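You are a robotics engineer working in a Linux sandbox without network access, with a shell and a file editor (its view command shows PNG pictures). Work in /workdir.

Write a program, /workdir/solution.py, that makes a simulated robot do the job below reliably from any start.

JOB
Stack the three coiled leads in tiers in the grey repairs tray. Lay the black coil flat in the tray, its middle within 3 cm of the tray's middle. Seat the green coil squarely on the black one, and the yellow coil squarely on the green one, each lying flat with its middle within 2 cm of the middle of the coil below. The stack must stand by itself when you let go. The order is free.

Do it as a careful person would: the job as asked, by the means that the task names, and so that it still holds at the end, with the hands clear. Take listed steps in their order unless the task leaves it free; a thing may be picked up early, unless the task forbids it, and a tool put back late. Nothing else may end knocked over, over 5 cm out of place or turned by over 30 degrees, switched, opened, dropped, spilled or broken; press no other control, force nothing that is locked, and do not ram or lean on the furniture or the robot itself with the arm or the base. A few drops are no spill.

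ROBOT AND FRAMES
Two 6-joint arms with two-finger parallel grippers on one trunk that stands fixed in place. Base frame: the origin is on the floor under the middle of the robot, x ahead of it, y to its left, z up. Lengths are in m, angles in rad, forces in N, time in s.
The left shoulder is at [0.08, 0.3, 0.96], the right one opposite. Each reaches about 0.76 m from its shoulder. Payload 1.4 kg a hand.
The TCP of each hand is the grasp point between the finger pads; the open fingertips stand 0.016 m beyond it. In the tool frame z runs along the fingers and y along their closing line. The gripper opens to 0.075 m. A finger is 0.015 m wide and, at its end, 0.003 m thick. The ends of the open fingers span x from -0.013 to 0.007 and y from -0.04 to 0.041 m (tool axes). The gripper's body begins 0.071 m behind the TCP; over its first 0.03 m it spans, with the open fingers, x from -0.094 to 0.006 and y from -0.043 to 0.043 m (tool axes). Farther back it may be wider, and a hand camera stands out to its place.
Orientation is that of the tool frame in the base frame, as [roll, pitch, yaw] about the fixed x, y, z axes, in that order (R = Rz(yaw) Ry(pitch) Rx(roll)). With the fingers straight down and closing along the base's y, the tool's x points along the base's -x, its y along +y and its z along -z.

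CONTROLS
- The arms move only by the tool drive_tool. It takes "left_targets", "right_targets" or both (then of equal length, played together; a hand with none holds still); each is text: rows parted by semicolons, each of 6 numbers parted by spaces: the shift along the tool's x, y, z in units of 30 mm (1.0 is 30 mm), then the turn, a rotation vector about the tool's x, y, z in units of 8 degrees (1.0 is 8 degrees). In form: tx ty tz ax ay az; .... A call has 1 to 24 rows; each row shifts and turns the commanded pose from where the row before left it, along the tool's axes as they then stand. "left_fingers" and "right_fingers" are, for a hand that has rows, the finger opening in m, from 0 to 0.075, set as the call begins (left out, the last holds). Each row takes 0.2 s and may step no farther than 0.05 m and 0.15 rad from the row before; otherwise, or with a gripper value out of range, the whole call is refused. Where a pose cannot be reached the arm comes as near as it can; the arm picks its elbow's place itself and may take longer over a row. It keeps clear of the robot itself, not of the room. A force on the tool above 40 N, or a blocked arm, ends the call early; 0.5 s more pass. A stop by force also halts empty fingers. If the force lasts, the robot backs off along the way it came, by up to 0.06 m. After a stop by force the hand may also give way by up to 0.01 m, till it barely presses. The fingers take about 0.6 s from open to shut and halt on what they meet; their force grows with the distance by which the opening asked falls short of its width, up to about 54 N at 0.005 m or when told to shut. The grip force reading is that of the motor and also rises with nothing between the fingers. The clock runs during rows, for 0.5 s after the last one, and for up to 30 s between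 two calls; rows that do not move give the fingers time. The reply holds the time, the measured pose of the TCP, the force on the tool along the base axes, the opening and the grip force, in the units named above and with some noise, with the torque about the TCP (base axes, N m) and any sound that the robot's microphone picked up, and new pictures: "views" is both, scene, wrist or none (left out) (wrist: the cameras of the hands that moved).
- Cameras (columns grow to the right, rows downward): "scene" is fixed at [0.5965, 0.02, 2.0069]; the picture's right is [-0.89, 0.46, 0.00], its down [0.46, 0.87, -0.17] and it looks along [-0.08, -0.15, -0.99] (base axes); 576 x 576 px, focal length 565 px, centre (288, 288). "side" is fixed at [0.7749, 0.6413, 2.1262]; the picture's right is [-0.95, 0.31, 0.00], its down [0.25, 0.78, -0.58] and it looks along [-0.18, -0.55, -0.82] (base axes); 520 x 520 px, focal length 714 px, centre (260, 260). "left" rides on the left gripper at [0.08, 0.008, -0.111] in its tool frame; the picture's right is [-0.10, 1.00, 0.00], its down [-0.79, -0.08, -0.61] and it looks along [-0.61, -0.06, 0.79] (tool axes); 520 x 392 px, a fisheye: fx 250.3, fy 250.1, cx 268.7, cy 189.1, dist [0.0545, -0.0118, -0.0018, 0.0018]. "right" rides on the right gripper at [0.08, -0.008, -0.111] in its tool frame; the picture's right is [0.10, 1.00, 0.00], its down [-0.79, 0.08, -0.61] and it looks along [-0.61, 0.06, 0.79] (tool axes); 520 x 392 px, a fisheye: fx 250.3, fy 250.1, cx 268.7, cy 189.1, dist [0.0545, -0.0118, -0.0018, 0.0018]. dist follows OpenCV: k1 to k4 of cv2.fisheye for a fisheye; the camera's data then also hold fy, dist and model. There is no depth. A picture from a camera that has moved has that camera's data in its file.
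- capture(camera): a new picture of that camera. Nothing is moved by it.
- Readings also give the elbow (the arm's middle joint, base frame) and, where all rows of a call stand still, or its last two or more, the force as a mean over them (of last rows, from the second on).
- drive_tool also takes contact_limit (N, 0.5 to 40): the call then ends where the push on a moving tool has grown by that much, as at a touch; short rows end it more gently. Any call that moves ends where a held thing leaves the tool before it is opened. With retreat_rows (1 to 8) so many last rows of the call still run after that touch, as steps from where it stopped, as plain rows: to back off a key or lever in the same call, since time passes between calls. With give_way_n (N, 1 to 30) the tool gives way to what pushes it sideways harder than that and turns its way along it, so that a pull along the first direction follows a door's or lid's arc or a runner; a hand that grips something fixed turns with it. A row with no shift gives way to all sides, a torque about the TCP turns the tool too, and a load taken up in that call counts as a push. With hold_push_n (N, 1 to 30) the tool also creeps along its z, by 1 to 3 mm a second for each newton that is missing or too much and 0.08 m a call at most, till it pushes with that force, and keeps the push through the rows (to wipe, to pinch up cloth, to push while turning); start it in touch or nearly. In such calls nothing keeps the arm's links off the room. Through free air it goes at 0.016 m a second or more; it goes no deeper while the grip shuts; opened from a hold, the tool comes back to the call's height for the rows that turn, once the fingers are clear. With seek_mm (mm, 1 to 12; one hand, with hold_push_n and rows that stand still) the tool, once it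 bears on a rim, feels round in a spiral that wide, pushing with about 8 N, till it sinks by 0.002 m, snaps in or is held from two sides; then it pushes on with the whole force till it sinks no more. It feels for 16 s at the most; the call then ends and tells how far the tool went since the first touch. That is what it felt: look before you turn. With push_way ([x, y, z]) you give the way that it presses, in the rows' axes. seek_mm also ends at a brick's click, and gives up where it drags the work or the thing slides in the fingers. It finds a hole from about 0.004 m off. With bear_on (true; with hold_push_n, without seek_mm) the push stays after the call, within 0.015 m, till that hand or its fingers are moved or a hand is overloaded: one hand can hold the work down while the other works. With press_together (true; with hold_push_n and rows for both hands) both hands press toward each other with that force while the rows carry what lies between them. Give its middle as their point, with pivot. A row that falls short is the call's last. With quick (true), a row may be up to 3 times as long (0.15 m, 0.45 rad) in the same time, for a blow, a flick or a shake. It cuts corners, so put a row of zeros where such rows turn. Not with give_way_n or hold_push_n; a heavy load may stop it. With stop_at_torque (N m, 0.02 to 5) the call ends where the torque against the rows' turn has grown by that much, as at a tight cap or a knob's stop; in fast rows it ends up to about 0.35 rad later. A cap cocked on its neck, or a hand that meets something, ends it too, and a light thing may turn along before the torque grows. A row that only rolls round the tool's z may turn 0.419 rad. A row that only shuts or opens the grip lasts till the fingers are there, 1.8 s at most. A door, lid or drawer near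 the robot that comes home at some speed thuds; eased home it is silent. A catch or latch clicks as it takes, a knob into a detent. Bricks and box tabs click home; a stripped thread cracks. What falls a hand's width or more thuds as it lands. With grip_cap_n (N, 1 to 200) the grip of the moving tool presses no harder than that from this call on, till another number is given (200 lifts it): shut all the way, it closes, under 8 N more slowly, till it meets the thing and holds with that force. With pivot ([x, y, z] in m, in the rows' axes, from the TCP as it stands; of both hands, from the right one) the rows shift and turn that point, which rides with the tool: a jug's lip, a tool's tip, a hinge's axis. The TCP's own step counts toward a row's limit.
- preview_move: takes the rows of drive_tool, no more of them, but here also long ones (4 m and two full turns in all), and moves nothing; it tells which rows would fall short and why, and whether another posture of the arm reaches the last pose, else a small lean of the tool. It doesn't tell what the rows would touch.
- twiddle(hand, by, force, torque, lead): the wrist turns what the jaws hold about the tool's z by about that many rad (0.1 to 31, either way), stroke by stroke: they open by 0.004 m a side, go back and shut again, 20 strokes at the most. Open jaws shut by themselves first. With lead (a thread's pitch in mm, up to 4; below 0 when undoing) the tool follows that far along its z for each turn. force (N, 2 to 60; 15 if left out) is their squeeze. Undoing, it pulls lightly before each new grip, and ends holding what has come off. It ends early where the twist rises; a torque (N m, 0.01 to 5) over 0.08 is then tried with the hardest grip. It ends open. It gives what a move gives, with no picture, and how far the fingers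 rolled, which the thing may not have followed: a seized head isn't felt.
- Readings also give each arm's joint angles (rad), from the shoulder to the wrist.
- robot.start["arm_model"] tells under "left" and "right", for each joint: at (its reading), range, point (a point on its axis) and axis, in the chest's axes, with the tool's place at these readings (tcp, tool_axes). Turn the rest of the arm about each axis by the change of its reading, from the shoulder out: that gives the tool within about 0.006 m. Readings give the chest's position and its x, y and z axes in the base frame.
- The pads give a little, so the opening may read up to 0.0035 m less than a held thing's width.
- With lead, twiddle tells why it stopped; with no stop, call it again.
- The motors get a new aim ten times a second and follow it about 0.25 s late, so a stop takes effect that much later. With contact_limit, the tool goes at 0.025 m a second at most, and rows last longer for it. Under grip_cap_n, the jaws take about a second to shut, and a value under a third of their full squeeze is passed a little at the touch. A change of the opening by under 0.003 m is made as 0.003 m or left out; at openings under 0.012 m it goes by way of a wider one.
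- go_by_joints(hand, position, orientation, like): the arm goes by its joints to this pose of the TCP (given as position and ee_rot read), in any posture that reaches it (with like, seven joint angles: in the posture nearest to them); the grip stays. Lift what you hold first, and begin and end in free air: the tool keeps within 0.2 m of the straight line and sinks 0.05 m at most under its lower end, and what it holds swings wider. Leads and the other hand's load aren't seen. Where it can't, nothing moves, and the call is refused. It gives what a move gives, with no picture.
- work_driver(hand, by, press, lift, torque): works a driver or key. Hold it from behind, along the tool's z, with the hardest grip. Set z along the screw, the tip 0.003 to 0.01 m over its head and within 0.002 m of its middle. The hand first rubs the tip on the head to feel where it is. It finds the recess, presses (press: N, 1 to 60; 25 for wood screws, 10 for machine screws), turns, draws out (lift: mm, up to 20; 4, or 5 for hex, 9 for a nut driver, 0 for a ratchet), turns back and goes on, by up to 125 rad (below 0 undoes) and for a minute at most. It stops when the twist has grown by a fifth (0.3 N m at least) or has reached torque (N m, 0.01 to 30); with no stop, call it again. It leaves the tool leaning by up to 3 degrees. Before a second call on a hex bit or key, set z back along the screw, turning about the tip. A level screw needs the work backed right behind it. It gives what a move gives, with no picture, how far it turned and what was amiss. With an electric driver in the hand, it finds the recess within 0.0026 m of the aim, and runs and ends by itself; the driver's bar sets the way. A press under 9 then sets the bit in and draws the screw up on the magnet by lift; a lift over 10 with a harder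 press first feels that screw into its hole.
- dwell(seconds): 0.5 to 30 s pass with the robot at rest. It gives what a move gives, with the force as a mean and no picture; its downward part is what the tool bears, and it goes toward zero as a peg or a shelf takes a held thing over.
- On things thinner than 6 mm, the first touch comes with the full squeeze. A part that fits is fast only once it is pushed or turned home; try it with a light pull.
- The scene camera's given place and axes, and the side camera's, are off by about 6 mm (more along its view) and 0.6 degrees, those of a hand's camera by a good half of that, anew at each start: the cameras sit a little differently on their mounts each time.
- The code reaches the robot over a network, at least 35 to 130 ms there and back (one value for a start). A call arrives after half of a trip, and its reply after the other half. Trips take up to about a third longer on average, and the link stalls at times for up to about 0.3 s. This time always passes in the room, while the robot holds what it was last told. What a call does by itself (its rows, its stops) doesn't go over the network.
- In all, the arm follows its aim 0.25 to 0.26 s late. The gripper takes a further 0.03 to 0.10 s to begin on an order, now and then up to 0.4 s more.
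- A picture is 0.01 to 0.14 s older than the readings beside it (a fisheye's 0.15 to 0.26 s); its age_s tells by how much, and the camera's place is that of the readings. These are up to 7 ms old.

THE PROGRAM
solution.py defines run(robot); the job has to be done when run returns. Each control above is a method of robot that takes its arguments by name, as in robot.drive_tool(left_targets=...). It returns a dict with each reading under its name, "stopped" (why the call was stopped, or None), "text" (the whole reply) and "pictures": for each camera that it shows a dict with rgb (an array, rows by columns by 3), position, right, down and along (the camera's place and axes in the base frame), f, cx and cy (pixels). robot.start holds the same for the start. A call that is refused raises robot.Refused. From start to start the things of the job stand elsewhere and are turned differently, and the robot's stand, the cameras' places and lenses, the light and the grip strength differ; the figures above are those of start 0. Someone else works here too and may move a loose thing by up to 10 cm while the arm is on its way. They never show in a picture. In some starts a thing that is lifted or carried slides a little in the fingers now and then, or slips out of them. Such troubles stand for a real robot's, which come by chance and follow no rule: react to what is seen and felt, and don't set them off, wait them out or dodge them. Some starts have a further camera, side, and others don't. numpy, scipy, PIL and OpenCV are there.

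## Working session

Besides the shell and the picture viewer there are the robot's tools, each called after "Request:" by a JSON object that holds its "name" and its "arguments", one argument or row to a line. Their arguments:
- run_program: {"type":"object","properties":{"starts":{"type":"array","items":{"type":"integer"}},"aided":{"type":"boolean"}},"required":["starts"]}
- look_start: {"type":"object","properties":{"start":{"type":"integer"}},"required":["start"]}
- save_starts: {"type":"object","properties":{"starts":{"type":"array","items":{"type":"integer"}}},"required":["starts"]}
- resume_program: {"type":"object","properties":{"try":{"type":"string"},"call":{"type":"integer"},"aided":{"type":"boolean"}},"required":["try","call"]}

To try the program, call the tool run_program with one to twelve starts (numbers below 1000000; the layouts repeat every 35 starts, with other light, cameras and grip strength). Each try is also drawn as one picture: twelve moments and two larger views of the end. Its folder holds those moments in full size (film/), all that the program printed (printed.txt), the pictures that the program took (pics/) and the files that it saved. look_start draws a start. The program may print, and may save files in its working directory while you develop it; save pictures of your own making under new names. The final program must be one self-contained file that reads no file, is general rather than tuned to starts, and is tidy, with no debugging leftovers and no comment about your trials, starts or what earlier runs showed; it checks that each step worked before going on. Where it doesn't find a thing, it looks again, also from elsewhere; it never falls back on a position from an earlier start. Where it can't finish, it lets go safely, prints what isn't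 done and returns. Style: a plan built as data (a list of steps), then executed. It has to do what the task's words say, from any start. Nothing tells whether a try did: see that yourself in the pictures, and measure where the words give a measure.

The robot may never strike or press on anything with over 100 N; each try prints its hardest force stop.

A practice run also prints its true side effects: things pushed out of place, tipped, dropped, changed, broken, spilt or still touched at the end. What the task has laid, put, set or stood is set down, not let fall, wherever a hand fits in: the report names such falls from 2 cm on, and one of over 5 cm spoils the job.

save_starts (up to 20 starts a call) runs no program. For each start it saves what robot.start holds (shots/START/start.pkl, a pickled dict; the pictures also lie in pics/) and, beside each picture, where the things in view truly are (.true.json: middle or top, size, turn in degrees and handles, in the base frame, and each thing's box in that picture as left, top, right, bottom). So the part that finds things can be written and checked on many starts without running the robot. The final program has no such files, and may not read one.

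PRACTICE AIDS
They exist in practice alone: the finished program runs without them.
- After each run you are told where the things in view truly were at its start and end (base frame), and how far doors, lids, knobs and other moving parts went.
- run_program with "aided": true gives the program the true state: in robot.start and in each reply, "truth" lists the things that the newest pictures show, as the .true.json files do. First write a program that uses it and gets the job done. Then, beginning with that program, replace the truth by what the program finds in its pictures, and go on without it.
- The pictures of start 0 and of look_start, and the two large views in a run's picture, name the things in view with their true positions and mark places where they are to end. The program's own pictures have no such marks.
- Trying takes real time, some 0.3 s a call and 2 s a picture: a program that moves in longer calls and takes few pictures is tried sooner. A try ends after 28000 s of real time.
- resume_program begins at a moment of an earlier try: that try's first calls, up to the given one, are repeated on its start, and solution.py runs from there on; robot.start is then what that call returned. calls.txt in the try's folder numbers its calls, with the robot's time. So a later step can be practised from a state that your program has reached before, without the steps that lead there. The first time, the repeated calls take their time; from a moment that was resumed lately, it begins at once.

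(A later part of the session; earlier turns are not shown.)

Request:
{"name": "run_program", "arguments": {
  "starts": [35000,35001,35003,35005,35006,35007,35009,35011,35012,35014,35016,35019]
}}

```text
start 35000: the program ran to its end; ended at 167 s after 92 calls; force stops 0; side effects: none; picture: runs/026_start35000/film.png
truly, at the start (base frame, m): coiled lead middle [0.558, 0.142, 0.915], turned -176.0 degrees; repairs tray top [0.533, -0.1, 0.904], turned -90.0 degrees; coiled lead middle [0.491, -0.32, 0.915], turned -101.0 degrees; coiled lead middle [0.772, -0.352, 0.915], turned 140.0 degrees; offcut of cable middle [0.438, -0.553, 0.883]; repairs tray middle [0.533, -0.1, 0.925], turned -90.0 degrees; channel four level knob middle [0.616, 0.419, 0.944], turned to 110.0 degrees (shut 0.0, open 270.0); channel three level knob middle [0.616, 0.469, 0.944], turned to 160.0 degrees (shut 0.0, open 270.0); channel four bass knob middle [0.659, 0.419, 0.944], turned to 70.0 degrees (shut 0.0, open 270.0); channel two level knob middle [0.616, 0.519, 0.944], turned to 135.0 degrees (shut 0.0, open 270.0); channel three bass knob middle [0.659, 0.469, 0.944], turned to 110.0 degrees (shut 0.0, open 270.0); channel one level knob middle [0.616, 0.569, 0.944], turned to 70.0 degrees (shut 0.0, open 270.0); channel four treble knob middle [0.702, 0.419, 0.944], turned to 135.0 degrees (shut 0.0, open 270.0); small mixer middle [0.678, 0.494, 0.917], turned -90.0 degrees; channel two bass knob middle [0.659, 0.519, 0.944], turned to 160.0 degrees (shut 0.0, open 270.0); case lid middle [0.182, -0.667, 1.06], turned to 0.0 degrees (shut 0.0, open 88.0)
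truly, at the end (base frame, m): coiled lead middle [0.528, -0.096, 0.919], turned -109.0 degrees; repairs tray top [0.534, -0.1, 0.904], turned -90.0 degrees; coiled lead middle [0.525, -0.094, 0.95], turned -128.0 degrees; coiled lead middle [0.523, -0.098, 0.98], turned -142.0 degrees; offcut of cable middle [0.438, -0.553, 0.883]; repairs tray middle [0.534, -0.1, 0.925], turned -90.0 degrees; case lid middle [0.182, -0.667, 1.06], turned to 0.0 degrees (shut 0.0, open 88.0); channel four level knob middle [0.616, 0.419, 0.944], turned to 110.0 degrees (shut 0.0, open 270.0); channel three level knob middle [0.616, 0.469, 0.944], turned to 160.0 degrees (shut 0.0, open 270.0); channel two level knob middle [0.616, 0.519, 0.944], turned to 135.0 degrees (shut 0.0, open 270.0); channel four bass knob middle [0.659, 0.419, 0.944], turned to 70.0 degrees (shut 0.0, open 270.0)
truly, parts that move: channel four level knob turns from 0 (shut) to 270 (open) degrees: 110 at the start, 110 to 110 on the way, 110 at the end; channel three level knob turns from 0 (shut) to 270 (open) degrees: 160 at the start, 160 to 160 on the way, 160 at the end; channel four bass knob turns from 0 (shut) to 270 (open) degrees: 70 at the start, 70 to 70 on the way, 70 at the end; channel two level knob turns from 0 (shut) to 270 (open) degrees: 135 at the start, 135 to 135 on the way, 135 at the end; channel three bass knob turns from 0 (shut) to 270 (open) degrees: 110 at the start, 110 to 110 on the way, 110 at the end; channel one level knob turns from 0 (shut) to 270 (open) degrees: 70 at the start, 70 to 70 on the way, 70 at the end; channel four treble knob turns from 0 (shut) to 270 (open) degrees: 135 at the start, 135 to 135 on the way, 135 at the end; channel two bass knob turns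 from 0 (shut) to 270 (open) degrees: 160 at the start, 160 to 160 on the way, 160 at the end
Done: black, green and yellow are stacked in the tray.

start 35001: the program ran to its end; ended at 166 s after 93 calls; force stops 0; side effects: none; picture: runs/026_start35001/film.png
truly, at the start (base frame, m): coiled lead middle [0.466, 0.328, 0.915], turned -60.0 degrees; repairs tray top [0.57, -0.055, 0.904], turned -90.0 degrees; coiled lead middle [0.51, -0.304, 0.918], turned -90.0 degrees; coiled lead middle [0.768, -0.217, 0.915], turned 98.0 degrees; offcut of cable middle [0.438, -0.453, 0.883]; case lid middle [0.182, -0.567, 1.06], turned to 0.0 degrees (shut 0.0, open 88.0); repairs tray middle [0.57, -0.055, 0.925], turned -90.0 degrees; channel four level knob middle [0.653, 0.464, 0.944], turned to 110.0 degrees (shut 0.0, open 270.0); channel three level knob middle [0.653, 0.514, 0.944], turned to 160.0 degrees (shut 0.0, open 270.0); foil pack middle [0.26, -0.655, 0.715], turned -80.0 degrees; rear case latch middle [0.271, -0.576, 1.174], turned to -0.0 degrees (shut 0.0, open 80.0); channel two level knob middle [0.653, 0.564, 0.944], turned to 135.0 degrees (shut 0.0, open 270.0); channel one level knob middle [0.653, 0.614, 0.944], turned to 70.0 degrees (shut 0.0, open 270.0); microphone case middle [0.199, -0.646, 1.074], turned -168.0 degrees; channel four bass knob middle [0.696, 0.464, 0.944], turned to 70.0 degrees (shut 0.0, open 270.0); channel three bass knob middle [0.696, 0.514, 0.944], turned to 110.0 degrees (shut 0.0, open 270.0)
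truly, at the end (base frame, m): coiled lead middle [0.563, -0.051, 0.919], turned 18.0 degrees; repairs tray top [0.571, -0.055, 0.904], turned -90.0 degrees; coiled lead middle [0.563, -0.05, 0.949], turned -126.0 degrees; coiled lead middle [0.56, -0.05, 0.98], turned 98.0 degrees; case lid middle [0.182, -0.567, 1.06], turned to 0.0 degrees (shut 0.0, open 88.0); offcut of cable middle [0.438, -0.453, 0.883]; rear case latch middle [0.271, -0.576, 1.174], turned to -0.0 degrees (shut 0.0, open 80.0); microphone case middle [0.199, -0.646, 1.074], turned -168.0 degrees; repairs tray middle [0.571, -0.055, 0.925], turned -90.0 degrees
truly, parts that move: case lid turns from 0 (shut) to 88 (open) degrees: 0 at the start, 0 to 0 on the way, 0 at the end; channel four level knob turns from 0 (shut) to 270 (open) degrees: 110 at the start, 110 to 110 on the way, 110 at the end; channel three level knob turns from 0 (shut) to 270 (open) degrees: 160 at the start, 160 to 160 on the way, 160 at the end; rear case latch turns from 0 (shut) to 80 (open) degrees: -0 at the start, -0 to -0 on the way, -0 at the end; channel two level knob turns from 0 (shut) to 270 (open) degrees: 135 at the start, 135 to 135 on the way, 135 at the end; channel one level knob turns from 0 (shut) to 270 (open) degrees: 70 at the start, 70 to 70 on the way, 70 at the end; channel four bass knob turns from 0 (shut) to 270 (open) degrees: 70 at the start, 70 to 70 on the way, 70 at the end; channel three bass knob turns from 0 (shut) to 270 (open) degrees: 110 at the start, 110 to 110 on the way, 110 at the end
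Done: black, green and yellow are stacked in the tray.

start 35003: the program ran to its end; ended at 225 s after 123 calls; force stops 0; side effects: none; picture: runs/026_start35003/film.png
truly, at the start (base frame, m): coiled lead middle [0.604, 0.345, 0.915], turned -35.0 degrees; repairs tray top [0.57, 0.022, 0.904], turned -90.0 degrees; coiled lead middle [0.523, -0.304, 0.915], turned -168.0 degrees; coiled lead middle [0.809, -0.284, 0.915], turned 44.0 degrees; offcut of cable middle [0.438, -0.553, 0.883]; repairs tray middle [0.57, 0.022, 0.925], turned -90.0 degrees; case lid middle [0.182, -0.667, 1.06], turned to 0.0 degrees (shut 0.0, open 88.0); channel four level knob middle [0.653, 0.541, 0.944], turned to 110.0 degrees (shut 0.0, open 270.0)
truly, at the end (base frame, m): coiled lead middle [0.569, 0.022, 0.919], turned 11.0 degrees; repairs tray top [0.573, 0.024, 0.904], turned -90.0 degrees; coiled lead middle [0.57, 0.021, 0.95], turned 166.0 degrees; coiled lead middle [0.564, 0.018, 0.98], turned 79.0 degrees; offcut of cable middle [0.438, -0.553, 0.883]; case lid middle [0.182, -0.667, 1.06], turned to 0.0 degrees (shut 0.0, open 88.0); repairs tray middle [0.573, 0.024, 0.925], turned -90.0 degrees
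truly, parts that move: case lid turns from 0 (shut) to 88 (open) degrees: 0 at the start, 0 to 0 on the way, 0 at the end; channel four level knob turns from 0 (shut) to 270 (open) degrees: 110 at the start, 110 to 110 on the way, 110 at the end; channel four bass knob turns from 0 (shut) to 270 (open) degrees: 70 at the start, 70 to 70 on the way, 70 at the end; channel four treble knob turns from 0 (shut) to 270 (open) degrees: 135 at the start, 135 to 135 on the way, 135 at the end; channel three level knob turns from 0 (shut) to 270 (open) degrees: 160 at the start, 160 to 160 on the way, 160 at the end; channel three bass knob turns from 0 (shut) to 270 (open) degrees: 110 at the start, 110 to 110 on the way, 110 at the end; channel four input slides from 0 (shut) to 0 (open) mm: -0 at the start, -0 to -0 on the way, -0 at the end; channel three treble knob turns from 0 (shut) to 270 (open) degrees: 70 at the start, 70 to 70 on the way, 70 at the end
Done: black, green and yellow are stacked in the tray.

start 35005: the program ran to its end; ended at 184 s after 104 calls; force stops 0; side effects: none; picture: runs/026_start35005/film.png
truly, at the start (base frame, m): coiled lead middle [0.511, 0.267, 0.915], turned 33.0 degrees; repairs tray top [0.57, -0.041, 0.904], turned -90.0 degrees; coiled lead middle [0.503, -0.342, 0.915], turned -17.0 degrees; coiled lead middle [0.797, -0.287, 0.915], turned 137.0 degrees; offcut of cable middle [0.438, -0.603, 0.883]; repairs tray middle [0.57, -0.041, 0.925], turned -90.0 degrees; channel four level knob middle [0.653, 0.477, 0.944], turned to 110.0 degrees (shut 0.0, open 270.0); channel three level knob middle [0.653, 0.527, 0.944], turned to 160.0 degrees (shut 0.0, open 270.0); channel four bass knob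 middle [0.696, 0.477, 0.944], turned to 70.0 degrees (shut 0.0, open 270.0); channel two level knob middle [0.653, 0.577, 0.944], turned to 135.0 degrees (shut 0.0, open 270.0)
truly, at the end (base frame, m): coiled lead middle [0.572, -0.047, 0.919], turned 70.0 degrees; repairs tray top [0.574, -0.043, 0.904], turned -90.0 degrees; coiled lead middle [0.57, -0.048, 0.95], turned 80.0 degrees; coiled lead middle [0.567, -0.052, 0.98], turned 165.0 degrees; offcut of cable middle [0.438, -0.603, 0.883]; case lid middle [0.182, -0.717, 1.06], turned to 0.0 degrees (shut 0.0, open 88.0); repairs tray middle [0.574, -0.043, 0.925], turned -90.0 degrees
truly, parts that move: channel four level knob turns from 0 (shut) to 270 (open) degrees: 110 at the start, 110 to 110 on the way, 110 at the end; channel three level knob turns from 0 (shut) to 270 (open) degrees: 160 at the start, 160 to 160 on the way, 160 at the end; channel four bass knob turns from 0 (shut) to 270 (open) degrees: 70 at the start, 70 to 70 on the way, 70 at the end; channel two level knob turns from 0 (shut) to 270 (open) degrees: 135 at the start, 135 to 135 on the way, 135 at the end; channel four treble knob turns from 0 (shut) to 270 (open) degrees: 135 at the start, 135 to 135 on the way, 135 at the end; channel three bass knob turns from 0 (shut) to 270 (open) degrees: 110 at the start, 110 to 110 on the way, 110 at the end; channel three treble knob turns from 0 (shut) to 270 (open) degrees: 70 at the start, 70 to 70 on the way, 70 at the end; channel four input slides from 0 (shut) to 0 (open) mm: -0 at the start, -0 to -0 on the way, -0 at the end
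Done: black, green and yellow are stacked in the tray.

start 35006: the program ran to its end; ended at 247 s after 131 calls; force stops 0; side effects: none; picture: runs/026_start35006/film.png
truly, at the start (base frame, m): coiled lead middle [0.477, 0.288, 0.915], turned -170.0 degrees; repairs tray top [0.52, -0.04, 0.904], turned -90.0 degrees; coiled lead middle [0.451, -0.374, 0.915], turned -82.0 degrees; coiled lead middle [0.751, -0.296, 0.915], turned 62.0 degrees; offcut of cable middle [0.388, -0.653, 0.883]; case lid middle [0.132, -0.767, 1.06], turned to 0.0 degrees (shut 0.0, open 88.0); rear case latch middle [0.221, -0.776, 1.174], turned to -0.0 degrees (shut 0.0, open 80.0); channel four level knob middle [0.603, 0.479, 0.944], turned to 110.0 degrees (shut 0.0, open 270.0); channel three level knob middle [0.603, 0.529, 0.944], turned to 160.0 degrees (shut 0.0, open 270.0); channel four bass knob middle [0.646, 0.479, 0.944], turned to 70.0 degrees (shut 0.0, open 270.0); channel two level knob middle [0.603, 0.579, 0.944], turned to 135.0 degrees (shut 0.0, open 270.0); channel three bass knob middle [0.646, 0.529, 0.944], turned to 110.0 degrees (shut 0.0, open 270.0); repairs tray middle [0.52, -0.04, 0.925], turned -90.0 degrees; microphone case middle [0.149, -0.846, 1.074], turned -168.0 degrees; channel four treble knob middle [0.689, 0.479, 0.944], turned to 135.0 degrees (shut 0.0, open 270.0); channel two bass knob middle [0.646, 0.579, 0.944], turned to 160.0 degrees (shut 0.0, open 270.0)
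truly, at the end (base frame, m): coiled lead middle [0.518, -0.034, 0.919], turned 124.0 degrees; repairs tray top [0.52, -0.037, 0.904], turned -90.0 degrees; coiled lead middle [0.521, -0.034, 0.95], turned -47.0 degrees; coiled lead middle [0.523, -0.038, 0.98], turned 47.0 degrees; repairs tray middle [0.52, -0.037, 0.925], turned -90.0 degrees; offcut of cable middle [0.388, -0.653, 0.883]; channel four level knob middle [0.603, 0.479, 0.944], turned to 110.0 degrees (shut 0.0, open 270.0); channel three level knob middle [0.603, 0.529, 0.944], turned to 160.0 degrees (shut 0.0, open 270.0); channel four bass knob middle [0.646, 0.479, 0.944], turned to 70.0 degrees (shut 0.0, open 270.0)
truly, parts that move: case lid turns from 0 (shut) to 88 (open) degrees: 0 at the start, 0 to 0 on the way, 0 at the end; rear case latch turns from 0 (shut) to 80 (open) degrees: -0 at the start, -0 to -0 on the way, -0 at the end; channel four level knob turns from 0 (shut) to 270 (open) degrees: 110 at the start, 110 to 110 on the way, 110 at the end; channel three level knob turns from 0 (shut) to 270 (open) degrees: 160 at the start, 160 to 160 on the way, 160 at the end; channel four bass knob turns from 0 (shut) to 270 (open) degrees: 70 at the start, 70 to 70 on the way, 70 at the end; channel two level knob turns from 0 (shut) to 270 (open) degrees: 135 at the start, 135 to 135 on the way, 135 at the end; channel three bass knob turns from 0 (shut) to 270 (open) degrees: 110 at the start, 110 to 110 on the way, 110 at the end; channel four treble knob turns from 0 (shut) to 270 (open) degrees: 135 at the start, 135 to 135 on the way, 135 at the end
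Done: black, green and yellow are stacked in the tray.

start 35007: the program ran to its end; ended at 159 s after 90 calls; force stops 0; side effects: none; picture: runs/026_start35007/film.png
truly, at the start (base frame, m): coiled lead middle [0.514, 0.307, 0.915], turned -65.0 degrees; repairs tray top [0.52, -0.017, 0.904], turned -90.0 degrees; coiled lead middle [0.486, -0.32, 0.915], turned 153.0 degrees; coiled lead middle [0.751, -0.326, 0.915], turned -120.0 degrees; offcut of cable middle [0.388, -0.553, 0.883]; case lid middle [0.132, -0.667, 1.06], turned to 0.0 degrees (shut 0.0, open 88.0); rear case latch middle [0.221, -0.676, 1.174], turned to -0.0 degrees (shut 0.0, open 80.0); microphone case middle [0.149, -0.746, 1.074], turned -168.0 degrees; front case latch middle [0.054, -0.712, 1.174], turned to -0.0 degrees (shut 0.0, open 80.0); channel four level knob middle [0.603, 0.502, 0.944], turned to 110.0 degrees (shut 0.0, open 270.0); channel three level knob middle [0.603, 0.552, 0.944], turned to 160.0 degrees (shut 0.0, open 270.0); repairs tray middle [0.52, -0.017, 0.925], turned -90.0 degrees; channel four bass knob middle [0.646, 0.502, 0.944], turned to 70.0 degrees (shut 0.0, open 270.0); channel three bass knob middle [0.646, 0.552, 0.944], turned to 110.0 degrees (shut 0.0, open 270.0); channel two level knob middle [0.603, 0.602, 0.944], turned to 135.0 degrees (shut 0.0, open 270.0); manual middle [0.566, -0.72, 0.904], turned -76.0 degrees
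truly, at the end (base frame, m): coiled lead middle [0.52, -0.015, 0.919], turned -19.0 degrees; repairs tray top [0.523, -0.015, 0.904], turned -90.0 degrees; coiled lead middle [0.521, -0.015, 0.949], turned 108.0 degrees; coiled lead middle [0.52, -0.018, 0.98], turned -123.0 degrees; offcut of cable middle [0.388, -0.553, 0.883]; case lid middle [0.132, -0.667, 1.06], turned to 0.0 degrees (shut 0.0, open 88.0); repairs tray middle [0.523, -0.015, 0.925], turned -90.0 degrees; rear case latch middle [0.221, -0.676, 1.174], turned to -0.0 degrees (shut 0.0, open 80.0); channel four level knob middle [0.603, 0.502, 0.944], turned to 110.0 degrees (shut 0.0, open 270.0); channel three level knob middle [0.603, 0.552, 0.944], turned to 160.0 degrees (shut 0.0, open 270.0)
truly, parts that move: case lid turns from 0 (shut) to 88 (open) degrees: 0 at the start, 0 to 0 on the way, 0 at the end; rear case latch turns from 0 (shut) to 80 (open) degrees: -0 at the start, -0 to -0 on the way, -0 at the end; front case latch turns from 0 (shut) to 80 (open) degrees: -0 at the start, -0 to -0 on the way, -0 at the end; channel four level knob turns from 0 (shut) to 270 (open) degrees: 110 at the start, 110 to 110 on the way, 110 at the end; channel three level knob turns from 0 (shut) to 270 (open) degrees: 160 at the start, 160 to 160 on the way, 160 at the end; channel four bass knob turns from 0 (shut) to 270 (open) degrees: 70 at the start, 70 to 70 on the way, 70 at the end; channel three bass knob turns from 0 (shut) to 270 (open) degrees: 110 at the start, 110 to 110 on the way, 110 at the end; channel two level knob turns from 0 (shut) to 270 (open) degrees: 135 at the start, 135 to 135 on the way, 135 at the end
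Done: black, green and yellow are stacked in the tray.

start 35009: the program ran to its end; ended at 174 s after 99 calls; force stops 0; side effects: none; picture: runs/026_start35009/film.png
truly, at the start (base frame, m): coiled lead middle [0.56, 0.273, 0.915], turned -45.0 degrees; repairs tray top [0.588, 0.0, 0.904], turned -90.0 degrees; coiled lead middle [0.448, -0.24, 0.915], turned -114.0 degrees; coiled lead middle [0.802, -0.353, 0.915], turned -179.0 degrees; case lid middle [0.132, -0.567, 1.06], turned to 0.0 degrees (shut 0.0, open 88.0); offcut of cable middle [0.388, -0.453, 0.883]; microphone case middle [0.149, -0.646, 1.074], turned -168.0 degrees; foil pack middle [0.21, -0.655, 0.715], turned -80.0 degrees; manual middle [0.566, -0.62, 0.904], turned -76.0 degrees; remote control middle [0.576, -0.65, 0.915], turned -20.0 degrees; channel four level knob middle [0.671, 0.519, 0.944], turned to 110.0 degrees (shut 0.0, open 270.0)
truly, at the end (base frame, m): coiled lead middle [0.579, -0.001, 0.919], turned -44.0 degrees; repairs tray top [0.59, -0.001, 0.904], turned -90.0 degrees; coiled lead middle [0.578, -0.002, 0.95], turned -163.0 degrees; coiled lead middle [0.576, -0.004, 0.98], turned -159.0 degrees; offcut of cable middle [0.388, -0.453, 0.883]; case lid middle [0.132, -0.567, 1.06], turned to 0.0 degrees (shut 0.0, open 88.0); rear case latch middle [0.221, -0.576, 1.174], turned to -0.0 degrees (shut 0.0, open 80.0); microphone case middle [0.149, -0.646, 1.074], turned -168.0 degrees
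truly, parts that move: case lid turns from 0 (shut) to 88 (open) degrees: 0 at the start, 0 to 0 on the way, 0 at the end; channel four level knob turns from 0 (shut) to 270 (open) degrees: 110 at the start, 110 to 110 on the way, 110 at the end; rear case latch turns from 0 (shut) to 80 (open) degrees: -0 at the start, -0 to -0 on the way, -0 at the end; channel four bass knob turns from 0 (shut) to 270 (open) degrees: 70 at the start, 70 to 70 on the way, 70 at the end; channel four treble knob turns from 0 (shut) to 270 (open) degrees: 135 at the start, 135 to 135 on the way, 135 at the end; channel three level knob turns from 0 (shut) to 270 (open) degrees: 160 at the start, 160 to 160 on the way, 160 at the end; channel three bass knob turns from 0 (shut) to 270 (open) degrees: 110 at the start, 110 to 110 on the way, 110 at the end; channel four input slides from 0 (shut) to 0 (open) mm: -0 at the start, -0 to -0 on the way, -0 at the end
Done: black, green and yellow are stacked in the tray.

start 35011: the program ran to its end; ended at 147 s after 89 calls; force stops 0; side effects: none; picture: runs/026_start35011/film.png
truly, at the start (base frame, m): coiled lead middle [0.395, 0.197, 0.915], turned -178.0 degrees; repairs tray top [0.52, -0.095, 0.904], turned -90.0 degrees; coiled lead middle [0.457, -0.339, 0.918], turned -91.0 degrees; coiled lead middle [0.8, -0.286, 0.915], turned -138.0 degrees; case lid middle [0.132, -0.567, 1.06], turned to 0.0 degrees (shut 0.0, open 88.0); rear case latch middle [0.221, -0.576, 1.174], turned to -0.0 degrees (shut 0.0, open 80.0); offcut of cable middle [0.389, -0.446, 0.887]; microphone case middle [0.149, -0.646, 1.074], turned -168.0 degrees; channel four level knob middle [0.603, 0.424, 0.944],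 turned to 110.0 degrees (shut 0.0, open 270.0); channel three level knob middle [0.603, 0.474, 0.944], turned to 160.0 degrees (shut 0.0, open 270.0); headphone stand middle [0.1, -0.816, 1.056], turned -22.0 degrees; foil pack middle [0.21, -0.655, 0.715], turned -80.0 degrees; headphones middle [0.1, -0.816, 1.074], turned -22.0 degrees; channel four bass knob middle [0.646, 0.424, 0.944], turned to 70.0 degrees (shut 0.0, open 270.0); channel two level knob middle [0.603, 0.524, 0.944], turned to 135.0 degrees (shut 0.0, open 270.0); manual middle [0.566, -0.62, 0.904], turned -76.0 degrees
truly, at the end (base frame, m): coiled lead middle [0.523, -0.093, 0.919], turned -103.0 degrees; repairs tray top [0.523, -0.095, 0.904], turned -90.0 degrees; coiled lead middle [0.52, -0.097, 0.95], turned -155.0 degrees; coiled lead middle [0.517, -0.096, 0.98], turned -135.0 degrees; offcut of cable middle [0.386, -0.446, 0.883]; case lid middle [0.132, -0.567, 1.06], turned to 0.0 degrees (shut 0.0, open 88.0); rear case latch middle [0.221, -0.576, 1.174], turned to -0.0 degrees (shut 0.0, open 80.0); repairs tray middle [0.523, -0.095, 0.925], turned -90.0 degrees; microphone case middle [0.149, -0.646, 1.074], turned -168.0 degrees; channel four level knob middle [0.603, 0.424, 0.944], turned to 110.0 degrees (shut 0.0, open 270.0); channel three level knob middle [0.603, 0.474, 0.944], turned to 160.0 degrees (shut 0.0, open 270.0); channel four bass knob middle [0.646, 0.424, 0.944], turned to 70.0 degrees (shut 0.0, open 270.0); channel two level knob middle [0.603, 0.524, 0.944], turned to 135.0 degrees (shut 0.0, open 270.0); channel three bass knob middle [0.646, 0.474, 0.944], turned to 110.0 degrees (shut 0.0, open 270.0)
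truly, parts that move: case lid turns from 0 (shut) to 88 (open) degrees: 0 at the start, 0 to 0 on the way, 0 at the end; rear case latch turns from 0 (shut) to 80 (open) degrees: -0 at the start, -0 to -0 on the way, -0 at the end; channel four level knob turns from 0 (shut) to 270 (open) degrees: 110 at the start, 110 to 110 on the way, 110 at the end; channel three level knob turns from 0 (shut) to 270 (open) degrees: 160 at the start, 160 to 160 on the way, 160 at the end; channel four bass knob turns from 0 (shut) to 270 (open) degrees: 70 at the start, 70 to 70 on the way, 70 at the end; channel two level knob turns from 0 (shut) to 270 (open) degrees: 135 at the start, 135 to 135 on the way, 135 at the end; channel three bass knob turns from 0 (shut) to 270 (open) degrees: 110 at the start, 110 to 110 on the way, 110 at the end; channel four treble knob turns from 0 (shut) to 270 (open) degrees: 135 at the start, 135 to 135 on the way, 135 at the end
Done: black, green and yellow are stacked in the tray.

start 35012: the program ran to its end; ended at 158 s after 89 calls; force stops 0; side effects: none; picture: runs/026_start35012/film.png
truly, at the start (base frame, m): coiled lead middle [0.488, 0.275, 0.915], turned 166.0 degrees; repairs tray top [0.57, 0.001, 0.904], turned -90.0 degrees; coiled lead middle [0.475, -0.292, 0.915], turned -90.0 degrees; coiled lead middle [0.786, -0.272, 0.915], turned 132.0 degrees; offcut of cable middle [0.438, -0.603, 0.883]; repairs tray middle [0.57, 0.001, 0.925], turned -90.0 degrees; channel four level knob middle [0.653, 0.52, 0.944], turned to 110.0 degrees (shut 0.0, open 270.0); channel three level knob middle [0.653, 0.57, 0.944], turned to 160.0 degrees (shut 0.0, open 270.0)
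truly, at the end (base frame, m): coiled lead middle [0.571, 0.006, 0.919], turned 81.0 degrees; repairs tray top [0.572, 0.003, 0.904], turned -90.0 degrees; coiled lead middle [0.573, 0.004, 0.95], turned 2.0 degrees; coiled lead middle [0.571, 0.004, 0.98], turned -165.0 degrees; offcut of cable middle [0.438, -0.603, 0.883]; case lid middle [0.182, -0.717, 1.06], turned to 0.0 degrees (shut 0.0, open 88.0)
truly, parts that move: channel four level knob turns from 0 (shut) to 270 (open) degrees: 110 at the start, 110 to 110 on the way, 110 at the end; channel three level knob turns from 0 (shut) to 270 (open) degrees: 160 at the start, 160 to 160 on the way, 160 at the end; case lid turns from 0 (shut) to 88 (open) degrees: 0 at the start, 0 to 0 on the way, 0 at the end; channel four bass knob turns from 0 (shut) to 270 (open) degrees: 70 at the start, 70 to 70 on the way, 70 at the end; channel four treble knob turns from 0 (shut) to 270 (open) degrees: 135 at the start, 135 to 135 on the way, 135 at the end; channel three bass knob turns from 0 (shut) to 270 (open) degrees: 110 at the start, 110 to 110 on the way, 110 at the end; channel four input slides from 0 (shut) to 0 (open) mm: -0 at the start, -0 to -0 on the way, -0 at the end; channel three treble knob turns from 0 (shut) to 270 (open) degrees: 70 at the start, 70 to 70 on the way, 70 at the end
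Done: black, green and yellow are stacked in the tray.

start 35014: the program ran to its end; ended at 129 s after 79 calls; force stops 0; side effects: none; picture: runs/026_start35014/film.png
truly, at the start (base frame, m): coiled lead middle [0.506, 0.296, 0.915], turned -136.0 degrees; repairs tray top [0.508, -0.05, 0.904], turned -90.0 degrees; coiled lead middle [0.446, -0.321, 0.915], turned -82.0 degrees; coiled lead middle [0.686, -0.392, 0.915], turned 74.0 degrees; repairs tray middle [0.508, -0.05, 0.925], turned -90.0 degrees; offcut of cable middle [0.438, -0.503, 0.883]; channel four level knob middle [0.591, 0.469, 0.944], turned to 110.0 degrees (shut 0.0, open 270.0); channel three level knob middle [0.591, 0.519, 0.944], turned to 160.0 degrees (shut 0.0, open 270.0); channel four bass knob middle [0.634, 0.469, 0.944], turned to 70.0 degrees (shut 0.0, open 270.0); channel two level knob middle [0.591, 0.569, 0.944], turned to 135.0 degrees (shut 0.0, open 270.0); channel three bass knob middle [0.634, 0.519, 0.944], turned to 110.0 degrees (shut 0.0, open 270.0); channel four treble knob middle [0.677, 0.469, 0.944], turned to 135.0 degrees (shut 0.0, open 270.0); small mixer middle [0.653, 0.544, 0.917], turned -90.0 degrees; case lid middle [0.182, -0.617, 1.06], turned to 0.0 degrees (shut 0.0, open 88.0); channel two bass knob middle [0.634, 0.569, 0.944], turned to 160.0 degrees (shut 0.0, open 270.0); channel one level knob middle [0.591, 0.619, 0.944], turned to 70.0 degrees (shut 0.0, open 270.0)
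truly, at the end (base frame, m): coiled lead middle [0.512, -0.058, 0.919], turned 156.0 degrees; repairs tray top [0.512, -0.051, 0.904], turned -90.0 degrees; coiled lead middle [0.509, -0.059, 0.95], turned -113.0 degrees; coiled lead middle [0.507, -0.061, 0.98], turned 90.0 degrees; offcut of cable middle [0.438, -0.503, 0.883]; case lid middle [0.182, -0.617, 1.06], turned to 0.0 degrees (shut 0.0, open 88.0); repairs tray middle [0.512, -0.051, 0.925], turned -90.0 degrees; channel four level knob middle [0.591, 0.469, 0.944], turned to 110.0 degrees (shut 0.0, open 270.0); channel three level knob middle [0.591, 0.519, 0.944], turned to 160.0 degrees (shut 0.0, open 270.0); microphone case middle [0.199, -0.696, 1.074], turned -168.0 degrees; channel four bass knob middle [0.634, 0.469, 0.944], turned to 70.0 degrees (shut 0.0, open 270.0); channel two level knob middle [0.591, 0.569, 0.944], turned to 135.0 degrees (shut 0.0, open 270.0)
truly, parts that move: channel four level knob turns from 0 (shut) to 270 (open) degrees: 110 at the start, 110 to 110 on the way, 110 at the end; channel three level knob turns from 0 (shut) to 270 (open) degrees: 160 at the start, 160 to 160 on the way, 160 at the end; channel four bass knob turns from 0 (shut) to 270 (open) degrees: 70 at the start, 70 to 70 on the way, 70 at the end; channel two level knob turns from 0 (shut) to 270 (open) degrees: 135 at the start, 135 to 135 on the way, 135 at the end; channel three bass knob turns from 0 (shut) to 270 (open) degrees: 110 at the start, 110 to 110 on the way, 110 at the end; channel four treble knob turns from 0 (shut) to 270 (open) degrees: 135 at the start, 135 to 135 on the way, 135 at the end; case lid turns from 0 (shut) to 88 (open) degrees: 0 at the start, 0 to 0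 on the way, 0 at the end; channel two bass knob turns from 0 (shut) to 270 (open) degrees: 160 at the start, 160 to 160 on the way, 160 at the end
Done: black, green and yellow are stacked in the tray.

start 35016: the program ran to its end; ended at 154 s after 88 calls; force stops 0; side effects: none; picture: runs/026_start35016/film.png
truly, at the start (base frame, m): coiled lead middle [0.46, 0.23, 0.915], turned -29.0 degrees; repairs tray top [0.494, -0.1, 0.904], turned -90.0 degrees; coiled lead middle [0.447, -0.337, 0.915], turned -103.0 degrees; coiled lead middle [0.747, -0.409, 0.915], turned -160.0 degrees; offcut of cable middle [0.438, -0.553, 0.883]; channel four level knob middle [0.577, 0.419, 0.944], turned to 110.0 degrees (shut 0.0, open 270.0); channel three level knob middle [0.577, 0.469, 0.944], turned to 160.0 degrees (shut 0.0, open 270.0); channel four bass knob middle [0.62, 0.419, 0.944], turned to 70.0 degrees (shut 0.0, open 270.0); repairs tray middle [0.494, -0.1, 0.925], turned -90.0 degrees; channel two level knob middle [0.577, 0.519, 0.944], turned to 135.0 degrees (shut 0.0, open 270.0); channel three bass knob middle [0.62, 0.469, 0.944], turned to 110.0 degrees (shut 0.0, open 270.0); channel four treble knob middle [0.663, 0.419, 0.944], turned to 135.0 degrees (shut 0.0, open 270.0); small mixer middle [0.639, 0.494, 0.917], turned -90.0 degrees; channel one level knob middle [0.577, 0.569, 0.944], turned to 70.0 degrees (shut 0.0, open 270.0); channel two bass knob middle [0.62, 0.519, 0.944], turned to 160.0 degrees (shut 0.0, open 270.0); channel three treble knob middle [0.663, 0.469, 0.944], turned to 70.0 degrees (shut 0.0, open 270.0)
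truly, at the end (base frame, m): coiled lead middle [0.494, -0.1, 0.919], turned -28.0 degrees; repairs tray top [0.494, -0.1, 0.904], turned -90.0 degrees; coiled lead middle [0.494, -0.1, 0.95], turned -70.0 degrees; coiled lead middle [0.489, -0.103, 0.98], turned 165.0 degrees; repairs tray middle [0.494, -0.1, 0.925], turned -90.0 degrees; offcut of cable middle [0.438, -0.553, 0.883]; channel four level knob middle [0.577, 0.419, 0.944], turned to 110.0 degrees (shut 0.0, open 270.0); case lid middle [0.182, -0.667, 1.06], turned to 0.0 degrees (shut 0.0, open 88.0); channel three level knob middle [0.577, 0.469, 0.944], turned to 160.0 degrees (shut 0.0, open 270.0); channel four bass knob middle [0.62, 0.419, 0.944], turned to 70.0 degrees (shut 0.0, open 270.0); channel two level knob middle [0.577, 0.519, 0.944], turned to 135.0 degrees (shut 0.0, open 270.0); rear case latch middle [0.271, -0.676, 1.174], turned to -0.0 degrees (shut 0.0, open 80.0); channel three bass knob middle [0.62, 0.469, 0.944], turned to 110.0 degrees (shut 0.0, open 270.0); channel one level knob middle [0.577, 0.569, 0.944], turned to 70.0 degrees (shut 0.0, open 270.0); channel two bass knob middle [0.62, 0.519, 0.944], turned to 160.0 degrees (shut 0.0, open 270.0); channel four treble knob middle [0.663, 0.419, 0.944], turned to 135.0 degrees (shut 0.0, open 270.0)
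truly, parts that move: channel four level knob turns from 0 (shut) to 270 (open) degrees: 110 at the start, 110 to 110 on the way, 110 at the end; channel three level knob turns from 0 (shut) to 270 (open) degrees: 160 at the start, 160 to 160 on the way, 160 at the end; channel four bass knob turns from 0 (shut) to 270 (open) degrees: 70 at the start, 70 to 70 on the way, 70 at the end; channel two level knob turns from 0 (shut) to 270 (open) degrees: 135 at the start, 135 to 135 on the way, 135 at the end; channel three bass knob turns from 0 (shut) to 270 (open) degrees: 110 at the start, 110 to 110 on the way, 110 at the end; channel four treble knob turns from 0 (shut) to 270 (open) degrees: 135 at the start, 135 to 135 on the way, 135 at the end; channel one level knob turns from 0 (shut) to 270 (open) degrees: 70 at the start, 70 to 70 on the way, 70 at the end; channel two bass knob turns from 0 (shut) to 270 (open) degrees: 160 at the start, 160 to 160 on the way, 160 at the end
Done: black, green and yellow are stacked in the tray.

start 35019: the program ran to its end; ended at 172 s after 94 calls; force stops 0; side effects: none; picture: runs/026_start35019/film.png
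truly, at the start (base frame, m): coiled lead middle [0.572, 0.306, 0.915], turned -28.0 degrees; repairs tray top [0.629, -0.05, 0.904], turned -90.0 degrees; coiled lead middle [0.483, -0.313, 0.915], turned 82.0 degrees; coiled lead middle [0.816, -0.291, 0.915], turned 104.0 degrees; case lid middle [0.132, -0.617, 1.06], turned to 0.0 degrees (shut 0.0, open 88.0); offcut of cable middle [0.388, -0.503, 0.883]; microphone case middle [0.149, -0.696, 1.074], turned -168.0 degrees; foil pack middle [0.21, -0.705, 0.715], turned -80.0 degrees; manual middle [0.566, -0.67, 0.904], turned -76.0 degrees; remote control middle [0.576, -0.7, 0.915], turned -20.0 degrees; channel four level knob middle [0.712, 0.469, 0.944], turned to 110.0 degrees (shut 0.0, open 270.0)
truly, at the end (base frame, m): coiled lead middle [0.617, -0.046, 0.919], turned 13.0 degrees; repairs tray top [0.63, -0.051, 0.904], turned -90.0 degrees; coiled lead middle [0.613, -0.045, 0.95], turned 152.0 degrees; coiled lead middle [0.611, -0.048, 0.98], turned 121.0 degrees; offcut of cable middle [0.388, -0.503, 0.883]; case lid middle [0.132, -0.617, 1.06], turned to 0.0 degrees (shut 0.0, open 88.0); microphone case middle [0.149, -0.696, 1.074], turned -168.0 degrees
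truly, parts that move: case lid turns from 0 (shut) to 88 (open) degrees: 0 at the start, 0 to 0 on the way, 0 at the end; channel four level knob turns from 0 (shut) to 270 (open) degrees: 110 at the start, 110 to 110 on the way, 110 at the end; channel four bass knob turns from 0 (shut) to 270 (open) degrees: 70 at the start, 70 to 70 on the way, 70 at the end; channel three level knob turns from 0 (shut) to 270 (open) degrees: 160 at the start, 160 to 160 on the way, 160 at the end; channel four treble knob turns from 0 (shut) to 270 (open) degrees: 135 at the start, 135 to 135 on the way, 135 at the end; channel three bass knob turns from 0 (shut) to 270 (open) degrees: 110 at the start, 110 to 110 on the way, 110 at the end; channel two level knob turns from 0 (shut) to 270 (open) degrees: 135 at the start, 135 to 135 on the way, 135 at the end; channel three treble knob turns from 0 (shut) to 270 (open) degrees: 70 at the start, 70 to 70 on the way, 70 at the end
Done: black, green and yellow are stacked in the tray.
```

```bash
cd /workdir; ls runs | grep '^026' ; cmp solution.py final_candidate_1.py && echo same; for d in runs/026*; do echo "== $d"; cat $d/printed.txt | head -20; done
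```

```text
026_start35000
026_start35001
026_start35003
026_start35005
026_start35006
026_start35007
026_start35009
026_start35011
026_start35012
026_start35014
026_start35016
026_start35019
same
== runs/026_start35000
Done: black, green and yellow are stacked in the tray.
== runs/026_start35001
Done: black, green and yellow are stacked in the tray.
== runs/026_start35003
Done: black, green and yellow are stacked in the tray.
== runs/026_start35005
Done: black, green and yellow are stacked in the tray.
== runs/026_start35006
Done: black, green and yellow are stacked in the tray.
== runs/026_start35007
Done: black, green and yellow are stacked in the tray.
== runs/026_start35009
Done: black, green and yellow are stacked in the tray.
== runs/026_start35011
Done: black, green and yellow are stacked in the tray.
== runs/026_start35012
Done: black, green and yellow are stacked in the tray.
== runs/026_start35014
Done: black, green and yellow are stacked in the tray.
== runs/026_start35016
Done: black, green and yellow are stacked in the tray.
== runs/026_start35019
Done: black, green and yellow are stacked in the tray.
```

```bash
cd /workdir; ls runs/026_start35003 runs/026_start35006; cut -c1-160 runs/026_start35006/calls.txt | head -30
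```

```text
runs/026_start35003:
calls.txt
film
film.png
pics
printed.txt
solution.py

runs/026_start35006:
calls.txt
film
film.png
pics
printed.txt
solution.py
1 2.4 s drive_tool
2 3.3 s go_by_joints
3 6.4 s drive_tool
4 7.2 s go_by_joints
5 7.4 s capture
6 13.4 s drive_tool
7 13.6 s capture
8 15.3 s drive_tool
9 15.5 s capture
10 15.7 s capture
11 18.0 s drive_tool
12 19.7 s drive_tool
13 24.4 s drive_tool
14 25.2 s go_by_joints
15 25.4 s capture
16 31.4 s drive_tool
17 31.5 s capture
18 33.1 s drive_tool
19 33.2 s capture
20 33.4 s capture
21 35.5 s drive_tool
22 37.2 s drive_tool
23 37.3 s capture
24 39.9 s drive_tool
25 40.1 s capture
26 41.4 s drive_tool
27 41.6 s capture
28 46.8 s drive_tool
29 47.0 s capture
30 47.3 s capture
```

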